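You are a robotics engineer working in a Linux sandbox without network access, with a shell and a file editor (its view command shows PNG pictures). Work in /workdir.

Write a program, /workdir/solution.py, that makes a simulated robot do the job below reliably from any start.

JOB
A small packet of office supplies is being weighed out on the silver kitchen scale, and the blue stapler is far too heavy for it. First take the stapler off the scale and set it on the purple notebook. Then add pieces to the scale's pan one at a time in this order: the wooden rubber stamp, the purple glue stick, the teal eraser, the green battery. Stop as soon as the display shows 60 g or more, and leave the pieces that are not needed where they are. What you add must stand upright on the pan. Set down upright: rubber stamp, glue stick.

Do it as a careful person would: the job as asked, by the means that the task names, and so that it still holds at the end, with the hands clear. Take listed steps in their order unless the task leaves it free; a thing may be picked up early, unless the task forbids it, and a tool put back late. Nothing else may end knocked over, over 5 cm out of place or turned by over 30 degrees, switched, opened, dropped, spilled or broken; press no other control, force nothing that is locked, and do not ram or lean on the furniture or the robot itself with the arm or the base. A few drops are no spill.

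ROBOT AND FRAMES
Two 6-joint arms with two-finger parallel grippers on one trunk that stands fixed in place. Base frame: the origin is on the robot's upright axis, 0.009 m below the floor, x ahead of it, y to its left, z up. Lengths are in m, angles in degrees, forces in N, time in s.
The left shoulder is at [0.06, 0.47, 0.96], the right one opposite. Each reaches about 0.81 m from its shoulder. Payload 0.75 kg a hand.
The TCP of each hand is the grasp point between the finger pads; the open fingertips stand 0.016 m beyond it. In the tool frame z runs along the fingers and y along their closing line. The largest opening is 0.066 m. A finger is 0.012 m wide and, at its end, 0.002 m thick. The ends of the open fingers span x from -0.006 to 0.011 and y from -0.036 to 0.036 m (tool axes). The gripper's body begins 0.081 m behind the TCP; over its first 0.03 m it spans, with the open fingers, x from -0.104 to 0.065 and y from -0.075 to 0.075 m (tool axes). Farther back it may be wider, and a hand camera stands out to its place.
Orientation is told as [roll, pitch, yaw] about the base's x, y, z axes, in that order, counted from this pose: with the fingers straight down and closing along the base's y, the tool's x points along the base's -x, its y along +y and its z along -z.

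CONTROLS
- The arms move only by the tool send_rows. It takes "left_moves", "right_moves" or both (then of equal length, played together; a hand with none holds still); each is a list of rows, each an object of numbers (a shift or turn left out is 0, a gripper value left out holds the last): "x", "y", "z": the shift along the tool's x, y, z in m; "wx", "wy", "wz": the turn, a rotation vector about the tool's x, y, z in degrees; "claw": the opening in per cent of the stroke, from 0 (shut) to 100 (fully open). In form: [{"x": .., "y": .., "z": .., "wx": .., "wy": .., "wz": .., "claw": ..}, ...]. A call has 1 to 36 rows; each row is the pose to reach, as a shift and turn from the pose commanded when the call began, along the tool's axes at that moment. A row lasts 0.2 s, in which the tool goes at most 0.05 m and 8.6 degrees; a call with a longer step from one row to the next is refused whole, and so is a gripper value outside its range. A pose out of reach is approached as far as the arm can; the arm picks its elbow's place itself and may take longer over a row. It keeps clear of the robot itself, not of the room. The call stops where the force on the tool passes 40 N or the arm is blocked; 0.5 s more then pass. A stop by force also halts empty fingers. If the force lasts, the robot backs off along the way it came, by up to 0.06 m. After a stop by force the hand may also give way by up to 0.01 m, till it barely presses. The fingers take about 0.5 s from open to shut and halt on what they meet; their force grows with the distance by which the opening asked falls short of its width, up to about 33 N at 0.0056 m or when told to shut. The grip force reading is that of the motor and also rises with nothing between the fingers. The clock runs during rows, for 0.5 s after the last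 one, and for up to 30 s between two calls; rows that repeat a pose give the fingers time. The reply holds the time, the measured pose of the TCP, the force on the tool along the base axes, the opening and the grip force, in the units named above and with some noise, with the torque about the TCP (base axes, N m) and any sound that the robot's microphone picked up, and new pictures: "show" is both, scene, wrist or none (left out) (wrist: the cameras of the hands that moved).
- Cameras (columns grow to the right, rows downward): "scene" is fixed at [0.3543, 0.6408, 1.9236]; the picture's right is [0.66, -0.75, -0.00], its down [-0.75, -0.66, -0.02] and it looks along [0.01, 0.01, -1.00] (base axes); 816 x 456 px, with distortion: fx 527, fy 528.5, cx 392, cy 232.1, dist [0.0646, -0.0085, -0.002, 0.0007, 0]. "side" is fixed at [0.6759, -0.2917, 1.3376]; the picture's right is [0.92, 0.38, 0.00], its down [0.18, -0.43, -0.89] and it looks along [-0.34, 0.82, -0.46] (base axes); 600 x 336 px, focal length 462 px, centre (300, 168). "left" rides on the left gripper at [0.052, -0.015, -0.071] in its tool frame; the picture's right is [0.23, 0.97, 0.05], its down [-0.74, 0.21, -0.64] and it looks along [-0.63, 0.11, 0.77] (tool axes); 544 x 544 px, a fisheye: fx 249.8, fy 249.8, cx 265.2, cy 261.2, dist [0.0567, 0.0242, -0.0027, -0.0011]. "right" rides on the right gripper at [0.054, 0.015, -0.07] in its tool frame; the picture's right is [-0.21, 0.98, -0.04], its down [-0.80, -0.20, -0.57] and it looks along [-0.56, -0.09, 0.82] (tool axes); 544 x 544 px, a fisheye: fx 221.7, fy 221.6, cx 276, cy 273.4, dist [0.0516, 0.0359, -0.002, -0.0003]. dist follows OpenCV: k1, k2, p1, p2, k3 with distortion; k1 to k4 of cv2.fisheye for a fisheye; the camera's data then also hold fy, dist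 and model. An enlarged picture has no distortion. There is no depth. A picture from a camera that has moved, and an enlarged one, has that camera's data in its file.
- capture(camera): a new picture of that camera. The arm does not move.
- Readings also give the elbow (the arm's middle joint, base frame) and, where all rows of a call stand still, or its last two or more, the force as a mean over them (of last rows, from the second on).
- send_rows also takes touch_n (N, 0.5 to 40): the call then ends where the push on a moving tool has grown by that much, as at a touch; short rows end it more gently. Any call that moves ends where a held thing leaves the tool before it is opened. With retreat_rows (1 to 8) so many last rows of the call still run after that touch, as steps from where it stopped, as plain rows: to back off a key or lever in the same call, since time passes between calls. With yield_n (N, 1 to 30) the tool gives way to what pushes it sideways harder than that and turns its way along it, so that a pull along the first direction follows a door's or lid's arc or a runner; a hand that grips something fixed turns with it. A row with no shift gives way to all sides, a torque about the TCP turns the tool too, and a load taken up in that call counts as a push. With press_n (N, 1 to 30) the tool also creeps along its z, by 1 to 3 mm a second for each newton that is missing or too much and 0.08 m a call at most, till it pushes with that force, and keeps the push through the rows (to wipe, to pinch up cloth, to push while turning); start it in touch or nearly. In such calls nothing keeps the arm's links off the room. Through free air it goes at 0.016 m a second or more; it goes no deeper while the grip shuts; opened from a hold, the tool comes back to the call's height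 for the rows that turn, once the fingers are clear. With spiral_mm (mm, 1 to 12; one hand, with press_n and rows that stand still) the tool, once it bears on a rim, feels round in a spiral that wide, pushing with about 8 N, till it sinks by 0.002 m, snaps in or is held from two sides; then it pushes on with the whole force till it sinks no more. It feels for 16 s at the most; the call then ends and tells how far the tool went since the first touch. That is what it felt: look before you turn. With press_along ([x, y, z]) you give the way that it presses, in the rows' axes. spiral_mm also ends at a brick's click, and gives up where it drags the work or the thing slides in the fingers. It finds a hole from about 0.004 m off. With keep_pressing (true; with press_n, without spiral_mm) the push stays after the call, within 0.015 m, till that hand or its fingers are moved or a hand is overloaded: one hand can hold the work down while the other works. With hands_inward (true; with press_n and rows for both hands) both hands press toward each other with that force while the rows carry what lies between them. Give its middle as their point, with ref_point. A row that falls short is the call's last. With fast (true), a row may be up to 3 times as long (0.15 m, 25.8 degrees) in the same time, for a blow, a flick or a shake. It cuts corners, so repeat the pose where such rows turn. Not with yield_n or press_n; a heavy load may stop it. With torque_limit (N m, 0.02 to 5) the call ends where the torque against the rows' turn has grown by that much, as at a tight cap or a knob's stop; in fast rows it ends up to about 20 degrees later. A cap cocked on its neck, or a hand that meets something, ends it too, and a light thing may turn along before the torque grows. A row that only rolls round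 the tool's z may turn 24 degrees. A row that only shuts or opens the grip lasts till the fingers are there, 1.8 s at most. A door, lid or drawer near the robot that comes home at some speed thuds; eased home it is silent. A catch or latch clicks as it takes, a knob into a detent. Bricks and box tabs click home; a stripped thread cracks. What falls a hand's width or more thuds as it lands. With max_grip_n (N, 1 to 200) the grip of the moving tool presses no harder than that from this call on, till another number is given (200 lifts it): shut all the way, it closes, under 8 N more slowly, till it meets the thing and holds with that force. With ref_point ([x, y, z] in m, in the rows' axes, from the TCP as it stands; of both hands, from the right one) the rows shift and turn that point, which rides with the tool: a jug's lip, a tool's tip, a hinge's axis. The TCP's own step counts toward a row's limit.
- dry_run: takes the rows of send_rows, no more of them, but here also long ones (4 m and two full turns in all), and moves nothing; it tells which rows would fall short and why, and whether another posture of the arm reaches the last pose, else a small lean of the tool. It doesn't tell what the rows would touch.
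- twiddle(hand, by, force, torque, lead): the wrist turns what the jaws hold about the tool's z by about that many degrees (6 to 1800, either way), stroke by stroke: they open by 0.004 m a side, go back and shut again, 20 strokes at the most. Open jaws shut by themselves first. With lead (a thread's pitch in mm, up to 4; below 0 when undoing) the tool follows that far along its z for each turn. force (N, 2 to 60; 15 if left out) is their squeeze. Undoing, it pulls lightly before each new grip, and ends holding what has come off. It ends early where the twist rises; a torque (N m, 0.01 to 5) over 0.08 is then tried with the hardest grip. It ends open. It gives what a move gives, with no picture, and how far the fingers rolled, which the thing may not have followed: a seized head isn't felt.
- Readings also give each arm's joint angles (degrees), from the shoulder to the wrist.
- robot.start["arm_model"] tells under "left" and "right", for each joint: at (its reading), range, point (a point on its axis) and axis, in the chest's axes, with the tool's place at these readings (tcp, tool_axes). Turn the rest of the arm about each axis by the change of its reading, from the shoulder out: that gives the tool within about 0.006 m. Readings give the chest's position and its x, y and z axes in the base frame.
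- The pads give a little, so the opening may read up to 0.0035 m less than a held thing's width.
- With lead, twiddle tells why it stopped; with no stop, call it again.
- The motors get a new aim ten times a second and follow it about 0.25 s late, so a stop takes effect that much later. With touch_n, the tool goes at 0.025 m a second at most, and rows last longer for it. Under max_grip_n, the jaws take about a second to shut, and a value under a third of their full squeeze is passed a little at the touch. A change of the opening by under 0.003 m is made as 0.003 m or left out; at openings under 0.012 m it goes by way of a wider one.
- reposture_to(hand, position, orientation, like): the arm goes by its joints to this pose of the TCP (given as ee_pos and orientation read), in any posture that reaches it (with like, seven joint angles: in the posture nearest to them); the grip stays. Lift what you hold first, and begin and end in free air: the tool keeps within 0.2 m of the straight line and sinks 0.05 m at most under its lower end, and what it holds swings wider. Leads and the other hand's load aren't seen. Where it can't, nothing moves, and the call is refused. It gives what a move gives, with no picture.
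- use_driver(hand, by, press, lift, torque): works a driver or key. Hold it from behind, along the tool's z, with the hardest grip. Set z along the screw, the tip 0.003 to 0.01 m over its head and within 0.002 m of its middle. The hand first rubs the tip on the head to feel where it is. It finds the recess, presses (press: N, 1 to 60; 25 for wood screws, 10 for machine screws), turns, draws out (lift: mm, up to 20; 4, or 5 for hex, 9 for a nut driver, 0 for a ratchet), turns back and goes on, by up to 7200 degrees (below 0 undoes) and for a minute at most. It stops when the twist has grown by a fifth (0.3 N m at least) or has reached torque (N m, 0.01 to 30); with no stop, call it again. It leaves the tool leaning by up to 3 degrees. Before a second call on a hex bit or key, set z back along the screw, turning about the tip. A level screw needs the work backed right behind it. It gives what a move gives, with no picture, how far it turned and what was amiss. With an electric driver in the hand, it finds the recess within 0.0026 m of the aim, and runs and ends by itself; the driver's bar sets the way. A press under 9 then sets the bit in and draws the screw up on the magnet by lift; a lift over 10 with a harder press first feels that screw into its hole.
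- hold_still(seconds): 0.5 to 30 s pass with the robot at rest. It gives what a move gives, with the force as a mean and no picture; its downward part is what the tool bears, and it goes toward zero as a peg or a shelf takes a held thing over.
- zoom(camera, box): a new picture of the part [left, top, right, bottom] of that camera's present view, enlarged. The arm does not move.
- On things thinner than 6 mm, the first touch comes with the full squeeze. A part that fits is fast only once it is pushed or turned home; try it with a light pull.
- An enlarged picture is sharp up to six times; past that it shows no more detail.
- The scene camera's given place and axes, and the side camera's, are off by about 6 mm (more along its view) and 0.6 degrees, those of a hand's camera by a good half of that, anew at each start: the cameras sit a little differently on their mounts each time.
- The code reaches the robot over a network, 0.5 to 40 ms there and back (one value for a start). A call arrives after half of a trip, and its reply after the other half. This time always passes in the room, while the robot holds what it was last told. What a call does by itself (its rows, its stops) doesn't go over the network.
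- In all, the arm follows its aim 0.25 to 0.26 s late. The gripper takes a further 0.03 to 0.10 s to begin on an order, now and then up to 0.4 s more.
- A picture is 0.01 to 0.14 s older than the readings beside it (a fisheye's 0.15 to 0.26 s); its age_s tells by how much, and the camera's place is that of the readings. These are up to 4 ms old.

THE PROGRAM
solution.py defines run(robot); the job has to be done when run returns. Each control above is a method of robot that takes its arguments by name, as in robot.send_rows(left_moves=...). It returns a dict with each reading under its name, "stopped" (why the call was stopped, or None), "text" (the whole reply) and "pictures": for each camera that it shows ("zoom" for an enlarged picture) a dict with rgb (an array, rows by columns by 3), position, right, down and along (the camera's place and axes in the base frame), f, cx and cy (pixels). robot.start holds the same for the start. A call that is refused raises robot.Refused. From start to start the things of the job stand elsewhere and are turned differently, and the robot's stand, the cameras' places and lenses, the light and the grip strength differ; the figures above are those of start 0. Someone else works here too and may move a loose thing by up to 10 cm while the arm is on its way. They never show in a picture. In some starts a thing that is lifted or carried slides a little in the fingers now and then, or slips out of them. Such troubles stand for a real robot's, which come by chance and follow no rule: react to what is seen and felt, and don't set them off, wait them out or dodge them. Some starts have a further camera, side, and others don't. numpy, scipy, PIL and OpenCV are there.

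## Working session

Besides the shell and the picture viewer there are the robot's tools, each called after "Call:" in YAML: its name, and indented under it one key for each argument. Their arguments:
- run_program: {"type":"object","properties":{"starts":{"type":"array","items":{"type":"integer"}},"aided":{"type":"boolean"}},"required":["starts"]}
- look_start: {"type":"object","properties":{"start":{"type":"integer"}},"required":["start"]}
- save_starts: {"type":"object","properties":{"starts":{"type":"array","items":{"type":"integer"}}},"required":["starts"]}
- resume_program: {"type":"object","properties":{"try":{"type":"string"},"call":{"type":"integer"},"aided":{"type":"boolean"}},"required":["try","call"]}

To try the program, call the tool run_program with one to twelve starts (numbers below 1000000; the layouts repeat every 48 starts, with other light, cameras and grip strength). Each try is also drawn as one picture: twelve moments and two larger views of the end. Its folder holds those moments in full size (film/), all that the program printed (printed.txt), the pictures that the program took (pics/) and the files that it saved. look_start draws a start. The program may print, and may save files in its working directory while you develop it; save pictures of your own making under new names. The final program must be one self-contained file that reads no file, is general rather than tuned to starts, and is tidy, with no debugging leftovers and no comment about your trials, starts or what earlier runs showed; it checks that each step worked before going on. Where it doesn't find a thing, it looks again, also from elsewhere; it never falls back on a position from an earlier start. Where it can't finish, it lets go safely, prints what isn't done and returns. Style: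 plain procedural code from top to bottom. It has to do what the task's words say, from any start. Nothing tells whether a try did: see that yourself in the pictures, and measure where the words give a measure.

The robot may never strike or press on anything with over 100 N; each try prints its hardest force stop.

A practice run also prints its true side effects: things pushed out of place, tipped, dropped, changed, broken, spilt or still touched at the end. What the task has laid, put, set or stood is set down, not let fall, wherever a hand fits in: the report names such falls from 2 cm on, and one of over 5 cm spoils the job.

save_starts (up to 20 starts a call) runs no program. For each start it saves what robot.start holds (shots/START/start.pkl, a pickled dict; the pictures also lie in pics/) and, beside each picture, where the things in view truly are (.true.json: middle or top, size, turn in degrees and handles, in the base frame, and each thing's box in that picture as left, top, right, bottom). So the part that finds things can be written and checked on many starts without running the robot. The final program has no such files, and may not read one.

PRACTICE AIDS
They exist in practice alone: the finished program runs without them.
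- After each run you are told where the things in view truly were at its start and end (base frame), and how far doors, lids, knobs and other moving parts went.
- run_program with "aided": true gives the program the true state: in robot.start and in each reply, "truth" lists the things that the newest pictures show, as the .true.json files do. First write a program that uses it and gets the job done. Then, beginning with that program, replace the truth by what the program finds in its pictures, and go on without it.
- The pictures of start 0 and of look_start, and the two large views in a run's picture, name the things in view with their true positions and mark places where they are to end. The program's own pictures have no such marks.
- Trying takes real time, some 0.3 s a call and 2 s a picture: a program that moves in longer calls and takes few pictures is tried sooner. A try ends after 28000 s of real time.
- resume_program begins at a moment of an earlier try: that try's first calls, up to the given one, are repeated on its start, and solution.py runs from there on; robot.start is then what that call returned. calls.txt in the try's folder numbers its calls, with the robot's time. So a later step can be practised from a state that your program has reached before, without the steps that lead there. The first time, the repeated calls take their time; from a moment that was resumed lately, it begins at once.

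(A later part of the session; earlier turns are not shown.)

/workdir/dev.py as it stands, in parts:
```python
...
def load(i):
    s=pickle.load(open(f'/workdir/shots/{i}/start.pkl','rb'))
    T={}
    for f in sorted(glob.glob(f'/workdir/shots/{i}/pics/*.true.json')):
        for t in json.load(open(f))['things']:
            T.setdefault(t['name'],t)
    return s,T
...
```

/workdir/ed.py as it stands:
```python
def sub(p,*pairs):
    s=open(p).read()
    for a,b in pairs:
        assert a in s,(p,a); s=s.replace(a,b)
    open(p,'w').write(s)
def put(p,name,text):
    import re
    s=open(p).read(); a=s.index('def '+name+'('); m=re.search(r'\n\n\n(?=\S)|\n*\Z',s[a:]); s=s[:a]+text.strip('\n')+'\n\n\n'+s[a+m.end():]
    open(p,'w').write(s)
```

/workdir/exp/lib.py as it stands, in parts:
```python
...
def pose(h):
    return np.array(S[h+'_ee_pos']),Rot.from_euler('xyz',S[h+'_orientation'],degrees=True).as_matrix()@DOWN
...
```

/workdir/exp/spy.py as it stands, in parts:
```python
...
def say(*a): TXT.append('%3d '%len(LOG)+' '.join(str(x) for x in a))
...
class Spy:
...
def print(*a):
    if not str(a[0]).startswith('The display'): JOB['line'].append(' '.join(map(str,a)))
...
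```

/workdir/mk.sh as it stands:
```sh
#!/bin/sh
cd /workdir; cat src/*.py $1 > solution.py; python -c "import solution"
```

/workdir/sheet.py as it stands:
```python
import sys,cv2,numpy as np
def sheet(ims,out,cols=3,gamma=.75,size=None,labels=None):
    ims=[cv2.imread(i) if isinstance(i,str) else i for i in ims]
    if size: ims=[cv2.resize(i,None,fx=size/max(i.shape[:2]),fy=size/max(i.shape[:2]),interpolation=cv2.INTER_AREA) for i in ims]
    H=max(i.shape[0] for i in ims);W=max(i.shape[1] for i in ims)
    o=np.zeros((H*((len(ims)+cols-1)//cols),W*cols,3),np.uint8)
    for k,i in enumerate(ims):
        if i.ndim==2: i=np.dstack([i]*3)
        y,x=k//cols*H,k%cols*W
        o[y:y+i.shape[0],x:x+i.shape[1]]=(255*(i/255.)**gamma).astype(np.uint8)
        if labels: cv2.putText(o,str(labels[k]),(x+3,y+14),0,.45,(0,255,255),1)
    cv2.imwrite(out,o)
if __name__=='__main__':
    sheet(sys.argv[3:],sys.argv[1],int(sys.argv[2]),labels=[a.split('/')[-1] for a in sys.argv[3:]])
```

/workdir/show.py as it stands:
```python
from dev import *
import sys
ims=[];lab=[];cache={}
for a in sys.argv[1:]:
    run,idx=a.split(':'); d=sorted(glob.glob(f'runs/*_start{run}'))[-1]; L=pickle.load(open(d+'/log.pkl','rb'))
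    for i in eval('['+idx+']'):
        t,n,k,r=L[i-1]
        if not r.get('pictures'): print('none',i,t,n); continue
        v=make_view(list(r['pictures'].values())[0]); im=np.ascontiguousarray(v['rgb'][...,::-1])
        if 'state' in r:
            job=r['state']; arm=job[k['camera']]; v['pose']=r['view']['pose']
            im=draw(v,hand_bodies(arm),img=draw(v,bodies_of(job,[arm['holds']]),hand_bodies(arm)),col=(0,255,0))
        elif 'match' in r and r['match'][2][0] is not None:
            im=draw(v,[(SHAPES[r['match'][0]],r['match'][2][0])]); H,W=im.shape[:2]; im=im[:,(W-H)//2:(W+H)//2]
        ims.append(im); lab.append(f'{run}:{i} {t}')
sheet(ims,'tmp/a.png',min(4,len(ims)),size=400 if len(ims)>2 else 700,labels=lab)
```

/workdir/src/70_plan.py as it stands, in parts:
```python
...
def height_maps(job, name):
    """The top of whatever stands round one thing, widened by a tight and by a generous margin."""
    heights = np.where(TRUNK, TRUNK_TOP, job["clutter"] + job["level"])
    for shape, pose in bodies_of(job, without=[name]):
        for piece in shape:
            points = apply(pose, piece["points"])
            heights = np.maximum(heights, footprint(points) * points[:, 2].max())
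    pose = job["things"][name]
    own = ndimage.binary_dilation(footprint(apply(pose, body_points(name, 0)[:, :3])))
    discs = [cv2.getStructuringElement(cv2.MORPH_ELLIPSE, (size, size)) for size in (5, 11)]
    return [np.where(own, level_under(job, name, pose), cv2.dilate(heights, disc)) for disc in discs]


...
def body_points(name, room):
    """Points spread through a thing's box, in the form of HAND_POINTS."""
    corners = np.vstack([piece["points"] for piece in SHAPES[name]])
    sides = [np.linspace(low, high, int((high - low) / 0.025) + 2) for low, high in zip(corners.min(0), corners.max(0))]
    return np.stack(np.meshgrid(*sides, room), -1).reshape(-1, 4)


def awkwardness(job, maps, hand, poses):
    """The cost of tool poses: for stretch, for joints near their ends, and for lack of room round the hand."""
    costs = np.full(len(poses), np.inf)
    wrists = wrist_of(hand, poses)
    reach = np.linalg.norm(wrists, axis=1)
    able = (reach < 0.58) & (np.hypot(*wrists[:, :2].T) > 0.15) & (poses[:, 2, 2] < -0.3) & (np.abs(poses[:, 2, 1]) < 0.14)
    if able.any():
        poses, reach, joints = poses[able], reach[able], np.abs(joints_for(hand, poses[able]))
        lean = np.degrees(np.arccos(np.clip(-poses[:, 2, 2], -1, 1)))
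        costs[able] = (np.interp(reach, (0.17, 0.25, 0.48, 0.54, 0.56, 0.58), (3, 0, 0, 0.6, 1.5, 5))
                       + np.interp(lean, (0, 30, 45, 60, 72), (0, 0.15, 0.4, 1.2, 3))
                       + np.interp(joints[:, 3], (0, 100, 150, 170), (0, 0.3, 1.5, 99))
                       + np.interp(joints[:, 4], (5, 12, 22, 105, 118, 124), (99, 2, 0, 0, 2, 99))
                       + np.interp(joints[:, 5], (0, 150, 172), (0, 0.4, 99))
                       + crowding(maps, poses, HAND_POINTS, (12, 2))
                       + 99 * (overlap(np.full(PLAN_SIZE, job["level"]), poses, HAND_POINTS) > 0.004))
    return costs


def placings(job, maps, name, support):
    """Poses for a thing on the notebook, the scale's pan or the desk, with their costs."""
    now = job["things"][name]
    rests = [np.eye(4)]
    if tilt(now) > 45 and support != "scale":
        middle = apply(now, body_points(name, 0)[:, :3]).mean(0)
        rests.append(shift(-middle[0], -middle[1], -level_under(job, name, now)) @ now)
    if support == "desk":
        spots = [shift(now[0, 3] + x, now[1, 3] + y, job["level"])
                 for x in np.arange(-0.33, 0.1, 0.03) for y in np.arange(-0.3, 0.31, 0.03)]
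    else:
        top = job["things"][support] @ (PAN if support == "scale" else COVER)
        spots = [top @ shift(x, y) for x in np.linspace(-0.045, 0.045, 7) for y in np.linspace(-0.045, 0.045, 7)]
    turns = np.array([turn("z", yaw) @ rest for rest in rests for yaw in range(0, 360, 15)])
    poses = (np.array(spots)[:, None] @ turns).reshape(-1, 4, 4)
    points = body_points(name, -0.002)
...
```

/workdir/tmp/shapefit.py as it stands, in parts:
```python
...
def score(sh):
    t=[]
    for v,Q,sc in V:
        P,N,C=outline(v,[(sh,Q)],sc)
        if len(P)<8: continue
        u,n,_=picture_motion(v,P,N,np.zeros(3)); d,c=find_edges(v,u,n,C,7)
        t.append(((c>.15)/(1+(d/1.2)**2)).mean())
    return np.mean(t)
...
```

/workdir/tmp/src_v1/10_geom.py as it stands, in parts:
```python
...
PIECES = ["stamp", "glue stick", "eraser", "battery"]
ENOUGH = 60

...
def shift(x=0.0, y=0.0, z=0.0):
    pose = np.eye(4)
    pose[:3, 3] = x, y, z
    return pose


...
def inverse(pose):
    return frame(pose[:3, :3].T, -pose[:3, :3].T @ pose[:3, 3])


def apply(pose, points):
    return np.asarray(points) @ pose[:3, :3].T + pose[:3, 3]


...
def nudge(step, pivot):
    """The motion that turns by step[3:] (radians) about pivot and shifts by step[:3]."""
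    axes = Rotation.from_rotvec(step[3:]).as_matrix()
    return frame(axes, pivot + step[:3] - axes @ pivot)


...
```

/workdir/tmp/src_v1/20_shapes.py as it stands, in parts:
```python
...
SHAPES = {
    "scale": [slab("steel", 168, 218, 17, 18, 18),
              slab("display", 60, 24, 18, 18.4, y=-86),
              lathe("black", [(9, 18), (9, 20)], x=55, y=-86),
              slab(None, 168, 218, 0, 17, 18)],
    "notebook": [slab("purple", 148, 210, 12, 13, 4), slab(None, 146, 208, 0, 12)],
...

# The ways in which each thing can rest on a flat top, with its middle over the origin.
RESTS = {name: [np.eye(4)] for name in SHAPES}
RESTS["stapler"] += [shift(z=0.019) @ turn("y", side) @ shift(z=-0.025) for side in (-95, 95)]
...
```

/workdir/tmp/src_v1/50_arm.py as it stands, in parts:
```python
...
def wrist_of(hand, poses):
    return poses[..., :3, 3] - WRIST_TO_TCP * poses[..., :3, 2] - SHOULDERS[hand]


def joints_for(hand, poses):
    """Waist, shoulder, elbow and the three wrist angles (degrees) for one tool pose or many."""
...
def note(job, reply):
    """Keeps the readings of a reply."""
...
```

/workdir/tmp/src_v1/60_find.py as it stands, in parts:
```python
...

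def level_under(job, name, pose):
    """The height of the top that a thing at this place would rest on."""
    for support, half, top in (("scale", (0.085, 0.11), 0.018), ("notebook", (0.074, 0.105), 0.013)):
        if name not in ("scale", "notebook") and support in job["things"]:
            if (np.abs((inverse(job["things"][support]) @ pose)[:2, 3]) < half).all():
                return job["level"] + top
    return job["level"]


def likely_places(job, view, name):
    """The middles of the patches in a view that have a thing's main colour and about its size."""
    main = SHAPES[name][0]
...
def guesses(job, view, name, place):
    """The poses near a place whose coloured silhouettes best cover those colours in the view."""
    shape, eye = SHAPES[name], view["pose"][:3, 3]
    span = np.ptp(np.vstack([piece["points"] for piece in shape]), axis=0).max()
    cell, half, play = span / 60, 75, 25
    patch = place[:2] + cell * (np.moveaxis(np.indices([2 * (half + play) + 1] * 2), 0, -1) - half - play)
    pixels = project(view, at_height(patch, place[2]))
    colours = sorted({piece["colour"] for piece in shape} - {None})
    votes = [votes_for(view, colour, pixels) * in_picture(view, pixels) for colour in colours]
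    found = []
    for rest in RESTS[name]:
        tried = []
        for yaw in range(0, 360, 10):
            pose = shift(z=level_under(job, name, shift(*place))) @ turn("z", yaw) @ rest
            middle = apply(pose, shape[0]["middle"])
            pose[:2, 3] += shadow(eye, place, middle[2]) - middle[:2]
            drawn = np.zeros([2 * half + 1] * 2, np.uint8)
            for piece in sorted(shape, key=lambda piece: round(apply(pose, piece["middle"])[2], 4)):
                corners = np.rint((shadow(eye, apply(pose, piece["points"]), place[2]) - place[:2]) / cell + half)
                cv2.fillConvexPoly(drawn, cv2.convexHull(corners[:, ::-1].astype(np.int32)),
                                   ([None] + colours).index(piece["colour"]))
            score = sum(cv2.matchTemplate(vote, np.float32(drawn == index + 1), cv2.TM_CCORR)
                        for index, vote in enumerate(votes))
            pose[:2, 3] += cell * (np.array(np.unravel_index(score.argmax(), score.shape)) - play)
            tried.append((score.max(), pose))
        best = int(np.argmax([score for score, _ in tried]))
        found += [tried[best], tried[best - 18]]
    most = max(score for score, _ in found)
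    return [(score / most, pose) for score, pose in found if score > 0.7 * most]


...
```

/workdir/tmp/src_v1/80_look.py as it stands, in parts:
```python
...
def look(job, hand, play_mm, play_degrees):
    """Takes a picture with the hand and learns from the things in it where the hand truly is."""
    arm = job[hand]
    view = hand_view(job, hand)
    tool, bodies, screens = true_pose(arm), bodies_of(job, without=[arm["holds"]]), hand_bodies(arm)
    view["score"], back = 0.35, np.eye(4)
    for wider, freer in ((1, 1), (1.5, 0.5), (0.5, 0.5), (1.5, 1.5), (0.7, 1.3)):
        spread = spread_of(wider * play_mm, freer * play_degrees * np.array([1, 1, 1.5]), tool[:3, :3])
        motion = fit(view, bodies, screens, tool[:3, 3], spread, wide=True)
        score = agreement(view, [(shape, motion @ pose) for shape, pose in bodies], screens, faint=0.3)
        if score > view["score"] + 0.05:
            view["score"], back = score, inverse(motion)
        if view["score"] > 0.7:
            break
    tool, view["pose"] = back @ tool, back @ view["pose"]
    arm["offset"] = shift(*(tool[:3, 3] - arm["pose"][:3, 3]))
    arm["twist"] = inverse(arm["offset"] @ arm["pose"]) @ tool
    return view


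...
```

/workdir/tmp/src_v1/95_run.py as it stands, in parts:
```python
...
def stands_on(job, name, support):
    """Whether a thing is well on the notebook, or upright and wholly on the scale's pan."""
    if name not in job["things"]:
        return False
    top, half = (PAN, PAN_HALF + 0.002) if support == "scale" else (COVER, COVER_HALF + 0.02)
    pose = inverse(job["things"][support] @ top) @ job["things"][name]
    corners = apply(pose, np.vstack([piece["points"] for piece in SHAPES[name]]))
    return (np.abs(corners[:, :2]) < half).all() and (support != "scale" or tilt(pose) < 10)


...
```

```bash
cd /workdir && ./mk.sh exp/spy.py
```

```text
(no output)
```

Call:
run_program:
  starts: [124]

```text
start 124: the program ran to its end; ended at 182 s after 165 calls; force stops 0; side effects: none; picture: runs/014_start124/film.png
truly, at the start (base frame, m): stapler middle [0.573, -0.057, 0.774], turned -92.0 degrees; notebook middle [0.456, 0.19, 0.747], turned -5.0 degrees; rubber stamp middle [0.245, -0.038, 0.779], turned 10.0 degrees; kitchen scale pan top [0.573, -0.057, 0.758], turned -92.0 degrees; glue stick middle [0.461, -0.219, 0.789], turned -18.0 degrees; eraser middle [0.363, -0.163, 0.746], turned -56.0 degrees; kitchen scale tare button middle [0.468, -0.108, 0.759], slid to -0.0 (shut 0.0, open 0.002); punch lever middle [0.543, -0.343, 0.806], turned to -0.0 degrees (shut 0.0, open 30.0); stapler arm middle [0.567, -0.057, 0.797], turned to -0.0 degrees (shut 0.0, open 6.0); battery middle [0.568, -0.182, 0.747], turned -106.0 degrees; hole punch middle [0.534, -0.341, 0.764], turned -107.0 degrees; kitchen scale middle [0.555, -0.056, 0.749], turned -92.0 degrees; clear key middle [0.651, -0.305, 0.756], slid to -0.0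 (shut 0.0, open 0.002); zero key middle [0.648, -0.331, 0.756], slid to -0.0 (shut 0.0, open 0.002); equals key middle [0.645, -0.358, 0.756], slid to -0.0 (shut 0.0, open 0.002); plus key middle [0.641, -0.385, 0.756], slid to -0.0 (shut 0.0, open 0.002)
truly, at the end (base frame, m): stapler middle [0.459, 0.187, 0.769], turned -46.0 degrees; notebook middle [0.456, 0.19, 0.747], turned -5.0 degrees; rubber stamp middle [0.588, -0.041, 0.797], turned -105.0 degrees; kitchen scale pan top [0.573, -0.057, 0.758], turned -92.0 degrees; glue stick middle [0.528, -0.068, 0.807], turned 0.0 degrees; punch lever middle [0.543, -0.343, 0.806], turned to -0.0 degrees (shut 0.0, open 30.0); hole punch middle [0.534, -0.341, 0.764], turned -107.0 degrees; eraser middle [0.363, -0.163, 0.746], turned -56.0 degrees
truly, parts that move: kitchen scale tare button slides from 0 (shut) to 2 (open) mm: -0 at the start, -0 to -0 on the way, -0 at the end; punch lever turns from 0 (shut) to 30 (open) degrees: -0 at the start, -0 to -0 on the way, -0 at the end; stapler arm turns from 0 (shut) to 6 (open) degrees: -0 at the start, -0 to -0 on the way, -0 at the end; clear key slides from 0 (shut) to 2 (open) mm: -0 at the start, -0 to -0 on the way, -0 at the end; zero key slides from 0 (shut) to 2 (open) mm: -0 at the start, -0 to -0 on the way, -0 at the end; equals key slides from 0 (shut) to 2 (open) mm: -0 at the start, -0 to -0 on the way, -0 at the end; plus key slides from 0 (shut) to 2 (open) mm: -0 at the start, -0 to -0 on the way, -0 at the end; punch pins slides from 0 (shut) to 8 (open) mm: -0 at the start, -0 to -0 on the way, -0 at the end
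stapl r10 STOP 24 carry stopped in row 5 (right hand): the held  Xcarry@25 stapl l8 STOP 43 take reach Xtake@44 stapl l9 g1 =0 | stamp r6 g-1 =45 | glue  r4 g1 =85 | Done.
```

```bash
cd /workdir && head -34 runs/014_start124/trace.txt; python - <<'E'
import pickle
L=pickle.load(open('/workdir/runs/014_start124/log.pkl','rb'))
t,n,k,r=L[43]; print(r['text'].replace('\n',' | '))
E
```

```text
 11 survey True L0.742 sl85 ne71 sp90 sm100 ge91 es64 bt96  scale[539 -49] noteb[444 198] stapl[558 -51] stamp[226 -32] glue [ 445 -214] erase[ 345 -156] batte[ 577 -181]L
 11 PLAN stapler right c9.9 lean 50 to [412 170 755]
 13 look r 0.94 [-10   2  -5] [ 0  2 -1] sight stapler 1.00 [0 0]
 15 look r 0.80 [-12   2  -7] [ 0  1 -1] sight stapler 0.92 [0 0]
 17 look r 0.64 [-15   1  -7] [ 0  1 -1] sight stapler 0.58 [0 0]
 20 look r 0.55 [-15   2  -6] [ 0  1 -1]
 22 look r 0.64 [-16   4  -6] [ 0  1 -1] held 0.22 0.24/0.34 tilt 1 h 36 o 31.4 sup 0.00/0
 24 look r 1.00 [-16   4  -6] [ 0  1 -1] held 0.22 0.28/0.38 tilt 0 h 35 o 31.4 sup 0.00/0
 25 STOP stopped in row 5 (right hand): the held thing left the tool; the commanded pose is now the measured one
 25 FAIL carry
 36 survey True L0.742 sl86 ne71 sp91 sm100 ge88 es66 bt96  scale[539 -49] noteb[444 198] stapl[557  30] stamp[226 -32] glue [ 445 -214] erase[ 345 -156] batte[ 529 -168]L
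 36 PLAN stapler left c8.4 lean 50 to [444 198 755]
 38 look l 0.77 [-16  15 -14] [-1 -2 -2] sight stapler 0.72 [0 0]
 40 look l 0.72 [-18  15 -19] [ 2 -2 -5] sight stapler 0.95 [0 0]
 42 look l 0.48 [-26   9 -19] [ 2 -2 -5] sight stapler 0.69 [0 0]
 44 STOP None
 44 FAIL take
 54 survey True L0.742 sl85 ne71 sp93 sm100 ge89 es66 bt96  scale[539 -49] noteb[444 197] stapl[558  32] stamp[226 -32] glue [ 445 -214] erase[ 345 -156] batte[ 577 -181]L
 54 PLAN stapler left c9.4 lean 56 to [444 197 755]
 56 look l 0.97 [-6 13 -3] [-3  2  0] sight stapler 0.98 [0 0]
 58 look l 0.98 [-7 15 -2] [-2  2 -1] sight stapler 0.99 [0 0]
 60 look l 0.51 [-9 15 -1] [-3  1 -1] sight stapler 0.42 [0 0]
 63 look l 0.93 [-10  16   0] [-3  1 -1]
 65 look l 1.00 [-11  15   0] [-2  1 -1] held 0.23 0.22/0.32 tilt 1 h 34 o 31.9 sup 1.00/11
 67 look l 1.00 [-12  15   1] [-2  1 -1] held 0.23 0.13/0.23 tilt 1 h 37 o 31.9 sup 1.00/24
 69 look l 0.97 [-13  17   2] [-1  1  0] held 0.23 0.22/0.32 tilt 0 h 32 o 31.9 sup 0.96/26
 71 look l 1.00 [-14  17   1] [-2  1  0] held 0.23 0.30/0.40 tilt 0 h 32 o 31.9 sup 1.00/26 sight notebook 1.00 [0 0]
 73 look l 1.00 [-14  17   2] [-2  1 -1] held 0.23 0.28/0.38 tilt 0 h 25 o 31.9 sup 1.00/26
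 78 lowered gap 0.7
 89 survey True L0.742 sl94 ne71 sp81 sm100 ge91 es66 bt96  scale[539 -49] noteb[444 197] stapl[442 196] stamp[226 -32] glue [ 445 -214] erase[ 345 -156] batte[ 577 -181]L
 90 weigh 0
 90 PLAN stamp right c5.9 lean 40 to [572 -35 760]
 93 look r 0.98 [-16   6   0] [ 1 -1 -2] sight stamp 0.95 [0 0]
 95 look r 0.84 [-15   7   1] [-1  0 -1] sight stamp 0.82 [0 0]
clock: 53.9 | left_ee_pos: [0.5677, 0.0185, 0.7993] | left_orientation: [8.2, -47.6, -3.1] | left_contact_force: [8.3, -11.5, 2.3] | left_torque: [0.15, 0.2, 0.26] | left_opening: 0.0661 | left_grip_force: 0.0 | left_joint angles: [52.7, 70.6, 0.0, 33.2, -49.1, 59.1, 73.1] | left_elbow: [0.2439, 0.2291, 1.004] | left hand out of reach, approached as far as the arm can: row 1 (row 1: joint 2 at its end (1 is at the shoulder); short by 0.012 m and 1.0 degrees) | right_ee_pos: [0.3003, -0.4695, 1.0608] | right_orientation: [0.8, -0.1, 0.2] | right_contact_force: [11.3, 1.9, 4.4] | right_torque: [-0.12, -0.38, -0.05] | right_opening: 0.0661 | right_grip_force: 0.1 | right_joint angles: [-0.5, -22.5, 0.0, 112.4, 0.8, 90.1, -0.7] | right_elbow: [0.0, -0.4691, 1.26] | left joints allow a turn about the tool's z of: [240.0, -100.0] | chest position: [-0.0, 0.0002, 0.9598] | chest axes: [[1.0, 0.0, 0.0], [0.0, 1.0, 0.0], [0.0, 0.0, 1.0]]
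```

View /workdir/runs/014_start124/film.png

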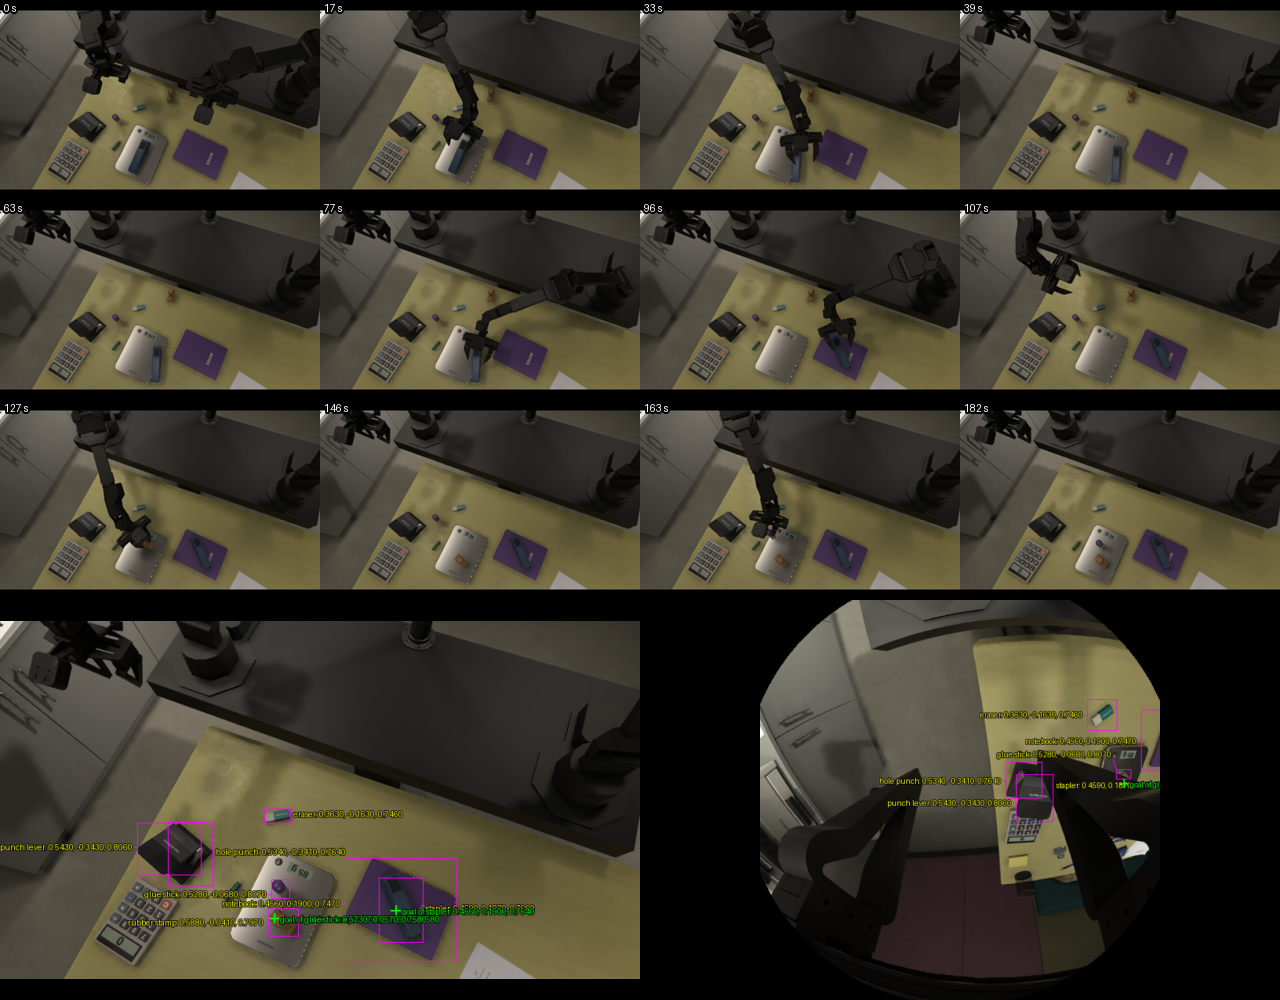

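```bash
cd /workdir && python show.py 124:38,40,42,56,58,60,63,65; cat tmp/relook.py; python - <<'E'
import pickle
L=pickle.load(open('/workdir/runs/014_start124/log.pkl','rb'))
m=L[0][3]['arm_model']['left']
print(m.keys() if isinstance(m,dict) else type(m))
for j in m['joints']: print(j)
print(L[43][2]['left_moves'][:2])
E
```

```text
from dev import *
import sys
class Fake:
    def capture(s,camera): return s.r
out=[];A=[]
for d in sorted(glob.glob('runs/'+sys.argv[1])):
    L=pickle.load(open(d+'/log.pkl','rb')); T=open(d+'/trace.txt').read().split('\n'); SG={int(l.split()[0]):l.split('sight ')[1].split(' 0.')[0].split(' 1.')[0] for l in T if 'sight' in l}; n=0
    for i,(t,m,k,r) in enumerate(L):
        if 'survey' in r: S=r
        if i+1 not in SG: continue
        n+=1
        if n>16: break
        job=dict(r['before_look'],robot=Fake(),scene=S['scene'],bare=S['bare']); job['robot'].r=r; h=r['args_look'][0]; name=SG[i+1]
        if tilt(job['things'][name])>9: continue
        v=look(job,*r['args_look']); scr=hand_bodies(job[h])+bodies_of(job,[name]); p,sc=refine(v,name,job['things'][name],scr,2); s1=agreement(v,[(SHAPES[name],p)],scr,1.)
        A.append((v['score'],sc,s1))
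        if min(v['score'],sc,s1)<float(sys.argv[2]): out.append('%s:%d %s %.2f %.2f %.2f'%(d.split('start')[1],i+1,name[:5],v['score'],sc,s1))
print(len(A),np.mean(A,0),' | '.join(out))
dict_keys(['at', 'range', 'point', 'axis', 'slides', 'tcp', 'tool_axes'])Traceback (most recent call last):
  File "<stdin>", line 5, in <module>
KeyError: 'joints'
```

View /workdir/tmp/a.png

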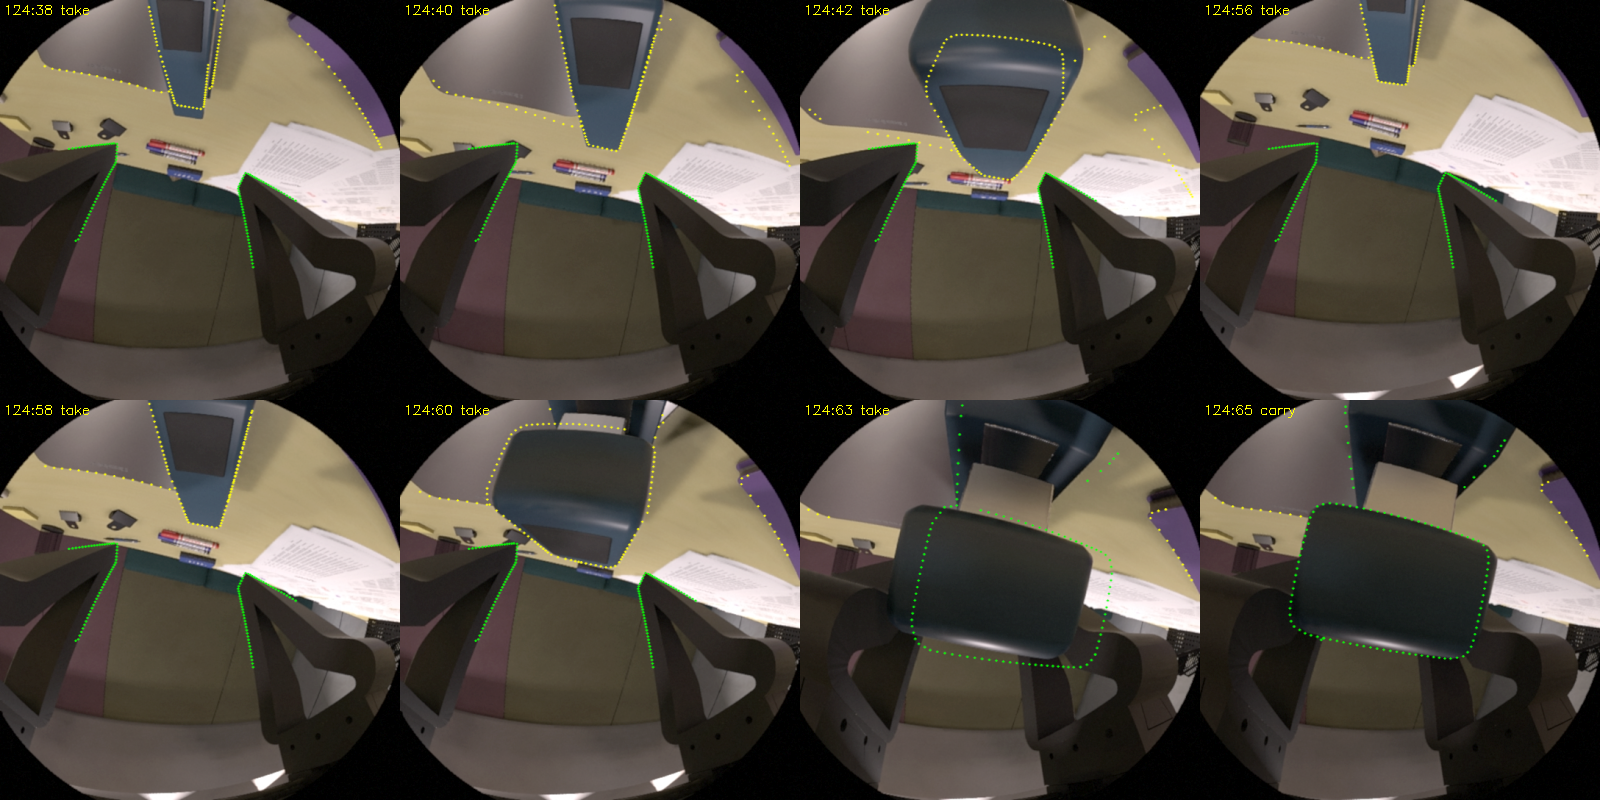

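```bash
cd /workdir && python - <<'E'
from dev import *
L=pickle.load(open('/workdir/runs/014_start124/log.pkl','rb'))
m=L[0][3]['arm_model']['left']
for k in ('at','range','point','axis'): print(k,m[k])
print(L[43][2]['left_moves'][:2])
for i in (38,40,42,43):
    r=L[i][3]; job={'left':{},'right':{}}; note(job,r); print(i,L[i][1],r['left_joint angles'],joints_for('left',job['left']['pose']),np.linalg.norm(wrist_of('left',job['left']['pose'])))
E
time python -c "exec(open('tmp/relook.py').read())" '01[234]_*' 0.6
sed -i 's/if view\["score"\] > 0.7:/if view["score"] > 0.9:/' src/80_look.py
time python -c "exec(open('tmp/relook.py').read())" '01[234]_*' 0.6
```

```text
at [51.7, 16.1, 0.0, 69.34, -0.01, 95.39, 51.69]
range [[-175.0, 175.0], [-104.0, 70.0], [0.0, 0.0], [2.0, 178.0], [-175.0, 175.0], [-105.0, 126.0], [-175.0, 175.0]]
point [[0.06, 0.47, -0.0481], [0.06, 0.47, 0.0], [0.06, 0.47, 0.0], [0.147, 0.3598, 0.2717], [0.2706, 0.2034, 0.2876], [0.3324, 0.1251, 0.2956], [0.3315, 0.1263, 0.1908]]
axis [[0.0, 0.0, -1.0], [0.7847, 0.6198, 0.0], [0.0, 0.0, 0.0], [0.7847, 0.6198, 0.0], [-0.6179, 0.7823, -0.0796], [0.7847, 0.6198, 0.0002], [0.0088, -0.0115, 0.9999]]
[{'x': -0.010403062426196263, 'y': -0.0017304235590329328, 'z': -0.0044012160623385504, 'wx': -0.2140349509933943, 'wy': -0.4244557213796084, 'wz': -0.632946191225806}, {'x': -0.010403062426196263, 'y': -0.0017304235590329328, 'z': -0.0044012160623385504, 'wx': -0.214034950993394, 'wy': -0.42445572137960724, 'wz': -0.6329461912258055}]
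38 send_rows [53.1, 62.8, 0.0, 36.6, -45.8, 60.1, 72.5] [-53.064  73.897  25.663  45.935  59.884 -72.642] 0.5907702313464602
40 send_rows [53.6, 70.5, 0.0, 27.7, -47.2, 64.0, 70.0] [-53.568  81.479  16.838  47.341  63.862 -70.257] 0.5993711896277243
42 send_rows [52.7, 70.6, 0.0, 33.2, -49.1, 59.1, 73.1] [-52.657  81.563  22.342  49.201  58.985 -73.241] 0.5944208345659863
43 send_rows [52.7, 70.6, 0.0, 33.2, -49.1, 59.1, 73.1] [-52.657  81.563  22.342  49.201  58.985 -73.241] 0.5944208345659863
205 [0.838 0.889 0.889] 121:97 glue  0.55 0.66 0.73 | 121:99 glue  0.57 0.74 0.80 | 124:17 stapl 0.67 0.57 0.57 | 127:16 stapl 0.57 0.77 0.77 | 127:18 stapl 0.35 0.19 0.19 | 127:106 glue  0.50 0.65 0.68 | 127:108 glue  0.60 0.76 0.80 | 130:17 stapl 0.35 0.07 0.07 | 130:33 stapl 0.70 0.51 0.51 | 130:109 glue  0.60 0.70 0.72 | 124:17 stapl 0.64 0.58 0.58 | 124:42 stapl 0.48 0.69 0.69 | 124:60 stapl 0.51 0.42 0.42
205 [0.841 0.889 0.889] 121:97 glue  0.55 0.66 0.73 | 121:99 glue  0.57 0.74 0.80 | 124:17 stapl 0.67 0.57 0.57 | 127:16 stapl 0.57 0.77 0.77 | 127:18 stapl 0.35 0.19 0.19 | 127:106 glue  0.50 0.65 0.68 | 127:108 glue  0.60 0.76 0.80 | 130:17 stapl 0.35 0.07 0.07 | 130:33 stapl 0.70 0.51 0.51 | 130:109 glue  0.60 0.70 0.72 | 124:17 stapl 0.64 0.58 0.58 | 124:42 stapl 0.48 0.69 0.69 | 124:60 stapl 0.51 0.42 0.42
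real	0m31.768s
user	0m31.437s
sys	0m0.455s

real	0m50.944s
user	0m50.837s
sys	0m0.288s
```

```bash
cd /workdir && grep -h -B4 "FAIL take" runs/01[1-3]_*/trace.txt | cut -c1-110; python show.py 127:14,16,18,106 130:13,15,17,33
```

```text
 12 PLAN stapler right c5.1 lean 43 to [438 129 780]
 14 look r 0.94 [2 9 9] [-3  1 -1] sight stapler 1.00 [0 0]
 16 look r 0.95 [0 8 8] [-3  0 -1] sight stapler 1.00 [0 0]
 18 look r 0.35 [0 8 8] [-3  0 -1] sight stapler 0.04 None
 18 FAIL take
--
 11 PLAN stapler right c5.9 lean 43 to [410 138 776]
 13 look r 1.00 [ 5  1 12] [ 2  1 -1] sight stapler 1.00 [-1  0]
 15 look r 0.99 [ 7 -2 10] [ 1  0 -1] sight stapler 1.00 [-1  0]
 17 look r 0.35 [ 7 -2 10] [ 1  0 -1] sight stapler 0.01 None
 17 FAIL take
--
 12 PLAN stapler left c3.2 lean 35 to [410 305 767]
 14 look l 0.95 [ 0 10 -4] [ 0  1 -3] sight stapler 1.00 [-1  0]
 16 look l 0.57 [-1  3 -4] [ 1  1 -3] sight stapler 0.77 [0 0]
 18 look l 0.35 [-1  3 -4] [ 1  1 -3] sight stapler 0.19 None
 18 FAIL take
--
 11 PLAN stapler right c6.7 lean 43 to [426 130 756]
 13 look r 0.95 [ 1  2 -6] [ 1 -1 -6] sight stapler 1.00 [0 0]
 15 look r 0.95 [-1  3 -6] [ 1 -2 -6] sight stapler 0.96 [0 0]
 17 look r 0.35 [-1  3 -6] [ 1 -2 -6] sight stapler 0.07 None
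 17 FAIL take
```

View /workdir/tmp/a.png

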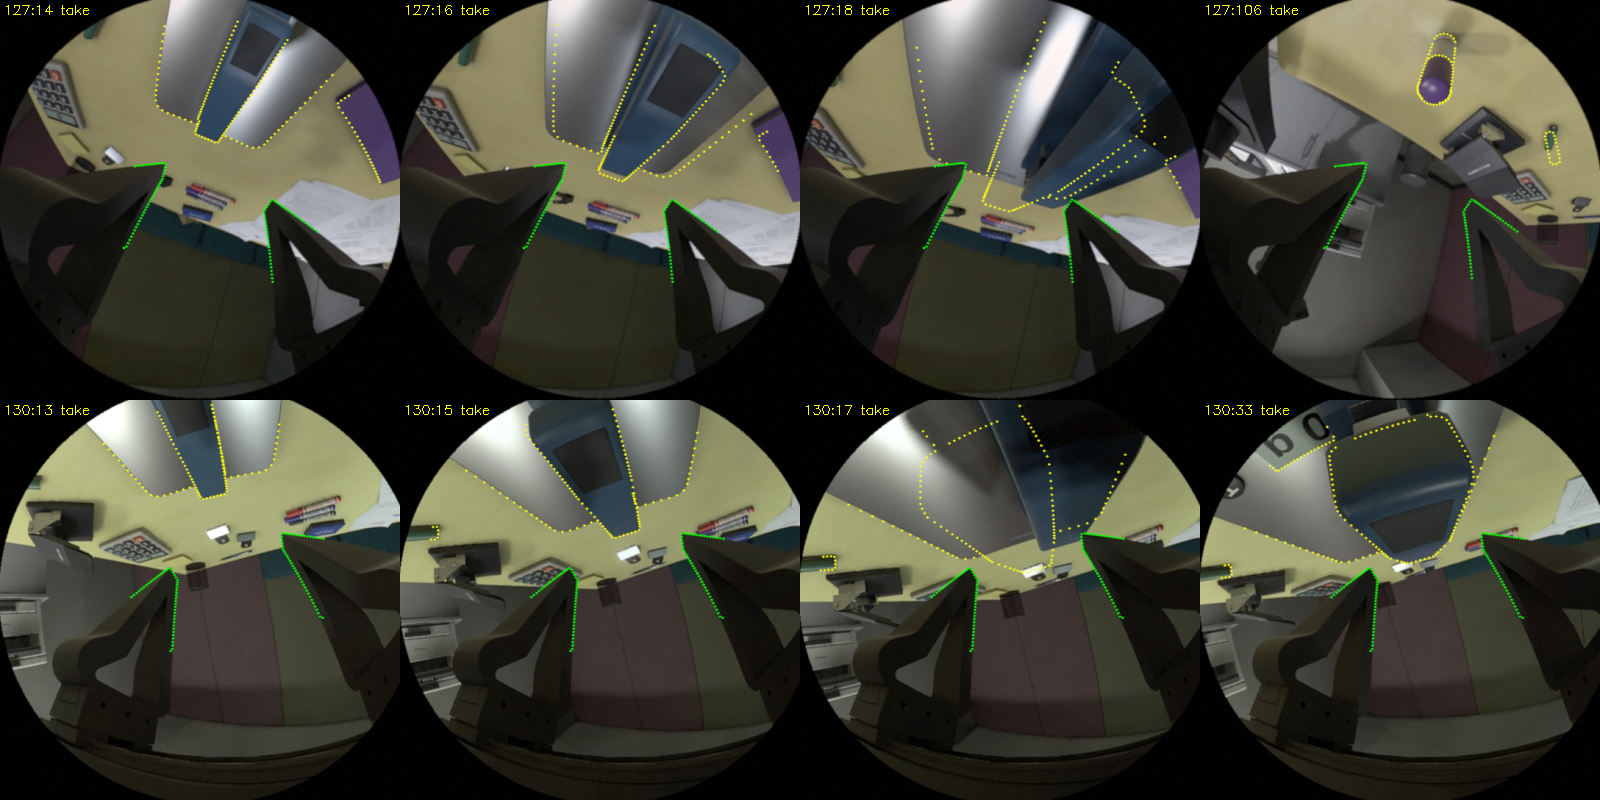

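```bash
cd /workdir && python masks.py 124:38 && cat > tmp/first.py <<'E'
from dev import *
import sys
class Fake:
    def capture(s,camera): return s.r
out=[];A=[]
rng=np.random.default_rng(1)
for d in sorted(glob.glob('runs/'+sys.argv[1])):
    L=pickle.load(open(d+'/log.pkl','rb'))
    for i,(t,m,k,r) in enumerate(L):
        if 'survey' in r: S=r
        if r.get('args_look') and r['args_look'][1]==8:
            h=r['args_look'][0]; res=[]
            for rep in range(3):
                b=r['before_look']; job=dict(b,robot=Fake(),scene=S['scene'],bare=S['bare'],left=dict(b['left']),right=dict(b['right'])); job['robot'].r=r
                if rep: job[h]['offset']=shift(*rng.normal(size=3)*.006)@job[h]['offset']; job[h]['twist']=job[h]['twist']@nudge(np.r_[0,0,0,rng.normal(size=3)*.03],np.zeros(3))
                v=look(job,*r['args_look']); res.append((v['score'],job[h]['offset'][:3,3]*1000))
            best=max(res,key=lambda x:x[0]); err=[np.linalg.norm(x[1]-best[1]) for x in res]
            A+= [(x[0],e) for x,e in zip(res,err)]
            if max(err)>6 or best[0]<.8: out.append('%s:%d %s %s e%.0f'%(d.split('start')[1],i+1,' '.join('%.2f'%x[0] for x in res),best[1].round(),max(err)))
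A=np.array(A); print(len(A),A.mean(0),(A[:,1]>6).sum()); print('\n'.join(out))
E
time python -c "exec(open('tmp/first.py').read())" '01[234]_*'
```

```text
124 38 desk [ 4.817  0.127 -0.346] grey [4.048 0.095 0.024] d-g [ 0.032 -0.37 ] scene d-g [ 0.031 -0.371]
mount [-2.382  4.58   0.668 -0.089 -0.084 -0.041]
159 [0.856 0.859] 2
117:97 0.79 0.78 0.76 [-4. -1. -2.] e1
119:55 0.62 0.68 0.62 [ 0.  1. 10.] e4
119:95 0.79 0.80 0.79 [ 1. -4. -1.] e0
121:95 0.67 0.65 0.67 [ 1. -2.  3.] e3
122:55 0.73 0.76 0.76 [-1. 10.  5.] e3
124:13 0.95 0.95 0.93 [-14.   3.  -6.] e7
125:49 0.78 0.78 0.76 [ 1. -7. -2.] e1
126:58 0.76 0.75 0.74 [  1.  -9. -10.] e1
127:106 0.50 0.58 0.55 [10.  4. -1.] e5
128:103 0.74 0.74 0.73 [ -3.  -8. -10.] e0
129:111 0.72 0.78 0.75 [-2. -4. 13.] e2
130:66 0.77 0.77 0.77 [-2. -1. -8.] e1
131:91 0.78 0.74 0.76 [ -1.  -1. -11.] e0
124:38 0.77 0.74 0.76 [-16.  15. -14.] e2
124:56 0.97 0.99 0.97 [-9. 16.  1.] e8
real	0m39.780s
user	0m39.634s
sys	0m0.312s
```

View /workdir/tmp/a.png

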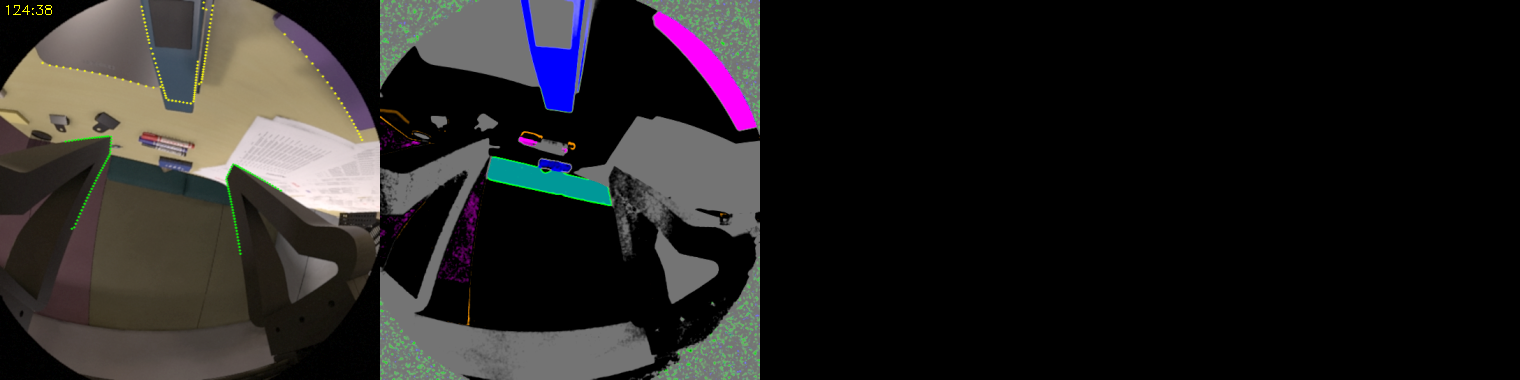

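```bash
cd /workdir && python - <<'E'
from dev import *
L=pickle.load(open('/workdir/runs/014_start124/log.pkl','rb'))
for i in (35,53):
    s=L[i][3]['survey']; print(s['things']['stapler'][:3,3]-[0,0,s['level']], (inverse(s['things']['scale'])@s['things']['stapler'])[:3,3])
E
cat tmp/rematch.py
```

```text
[0.557 0.03  0.   ] [-0.08   0.017  0.   ]
[0.558 0.032 0.018] [-0.082  0.018  0.018]
from dev import *
import sys
name=sys.argv[1]
for d in sorted(glob.glob('runs/'+sys.argv[2])):
    L=pickle.load(open(d+'/log.pkl','rb')); out=[]; n=0
    for i,(t,m,k,r) in enumerate(L):
        if 'survey' in r: out.append('|'); n+=1
        if n>5: break
        if r.get('match',[0])[0]!=name: continue
        S=next(x[3] for x in L[i:] if 'survey' in x[3]); job=dict(S['survey']); order=list(SHAPES); job['things']={a:b for a,b in job['things'].items() if order.index(a)<order.index(name)}
        z=make_view(r['pictures']['zoom']); classify(z,**S['scene']); p,sc=match(job,z,name,r['match'][1])
        if p is not None: out.append('%d:%.0f%s'%(i+1,100*sc,'L'*int(tilt(p)>9)))
    print(d[5:],' '.join(out))
```

```bash
cd /workdir && python - <<'E'
from ed import *
sub('src/20_shapes.py',
('''
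# The ways in which each thing''','''CORNERS = {name: np.vstack([piece["points"] for piece in shape]) for name, shape in SHAPES.items()}
MIDDLES = {name: (corners.min(0) + corners.max(0)) / 2 for name, corners in CORNERS.items()}

# The ways in which each thing'''))
put('src/60_find.py','level_under','''
def level_under(job, name, pose):
    """The height of the top that a thing with this pose would rest on."""
    middle = apply(pose, MIDDLES[name])
    for support in SUPPORTS:
        if name not in SUPPORTS and support in job["things"]:
            size = SHAPES[support][0]["points"].max(0)
            if (np.abs(apply(inverse(job["things"][support]), middle)[:2]) < size[:2]).all():
                return job["level"] + size[2]
    return job["level"]
''')
sub('src/10_geom.py',('ENOUGH = 60','SUPPORTS = ["scale", "notebook"]\nENOUGH = 60'))
sub('src/60_find.py',
('''    found = []
    for rest in RESTS[name]:''','''    found, level = [], level_under(job, name, shift(*place))
    for rest in RESTS[name]:'''),
('''shift(z=level_under(job, name, shift(*place))) @ turn''','''shift(z=level) @ turn'''),
('''            tried.append((score.max(), pose))
''','''            pose[:3, 3] += (level_under(job, name, pose) - level) * (eye - place) / (eye - place)[2]
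            tried.append((score.max(), pose))
'''))
sub('src/70_plan.py',
('''        middle = apply(now, body_points(name, 0)[:, :3]).mean(0)
        rests.append(shift(-middle[0], -middle[1], -level_under(job, name, now)) @ now)
''','''        rests.append(shift(*-apply(now, MIDDLES[name])[:2], -level_under(job, name, now)) @ now)
'''),
('''    corners = np.vstack([piece["points"] for piece in SHAPES[name]])
    sides = [np.linspace(low, high, int((high - low) / 0.025) + 2) for low, high in zip(corners.min(0), corners.max(0))]
''','''    box = zip(CORNERS[name].min(0), CORNERS[name].max(0))
    sides = [np.linspace(low, high, int((high - low) / 0.025) + 2) for low, high in box]
'''),
('''                       + np.interp(joints[:, 3], (0, 100''','''                       + np.interp(joints[:, 1], (73, 80), (0, 5))
                       + np.interp(joints[:, 3], (0, 100'''))
sub('src/95_run.py',('''    corners = apply(pose, np.vstack([piece["points"] for piece in SHAPES[name]]))
    return (np.abs(corners[:, :2]) < half)''','''    return (np.abs(apply(pose, CORNERS[name])[:, :2]) < half)'''))
sub('src/80_look.py',('if view["score"] > 0.9:','if view["score"] > 0.8:'))
E
cat > exp/drop.py <<'E'


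DROPS=['stapler','stamp','glue stick']
_spyget=Spy.__getattr__
_carry=carry
def carry(job,name,way):
    rng=np.random.default_rng(int(abs(job['eye'][0])*1e6)+len(name))
    JOB['cut']=None
    if name in DROPS:
        DROPS.remove(name); n=len(way['route']); JOB['cut']=5+int(rng.uniform(.25,.9)*n*1.2)
    try: return _carry(job,name,way)
    finally: JOB['cut']=None
def _get(s,n):
    f=_spyget(s,n)
    def g(**k):
        if n=='send_rows' and JOB.get('cut') is not None:
            key=next(x for x in k if x.endswith('moves')); rows=k[key]; c=JOB['cut']
            if c<len(rows):
                rows=(rows+rows[-1:]*3)[:c+3]; k[key]=rows[:c]+[dict(r,claw=100) for r in rows[c:]]; JOB['cut']=None
                r=f(**k); JOB['line'].append('DROP'); say('DROP')
                return dict(r,stopped='dropped',**{key.replace('moves','opening'):0.0})
            JOB['cut']-=len(rows)
        return f(**k)
    return g
Spy.__getattr__=_get
E
./mk.sh "exp/spy.py exp/drop.py"
```

```text
(no output)
```

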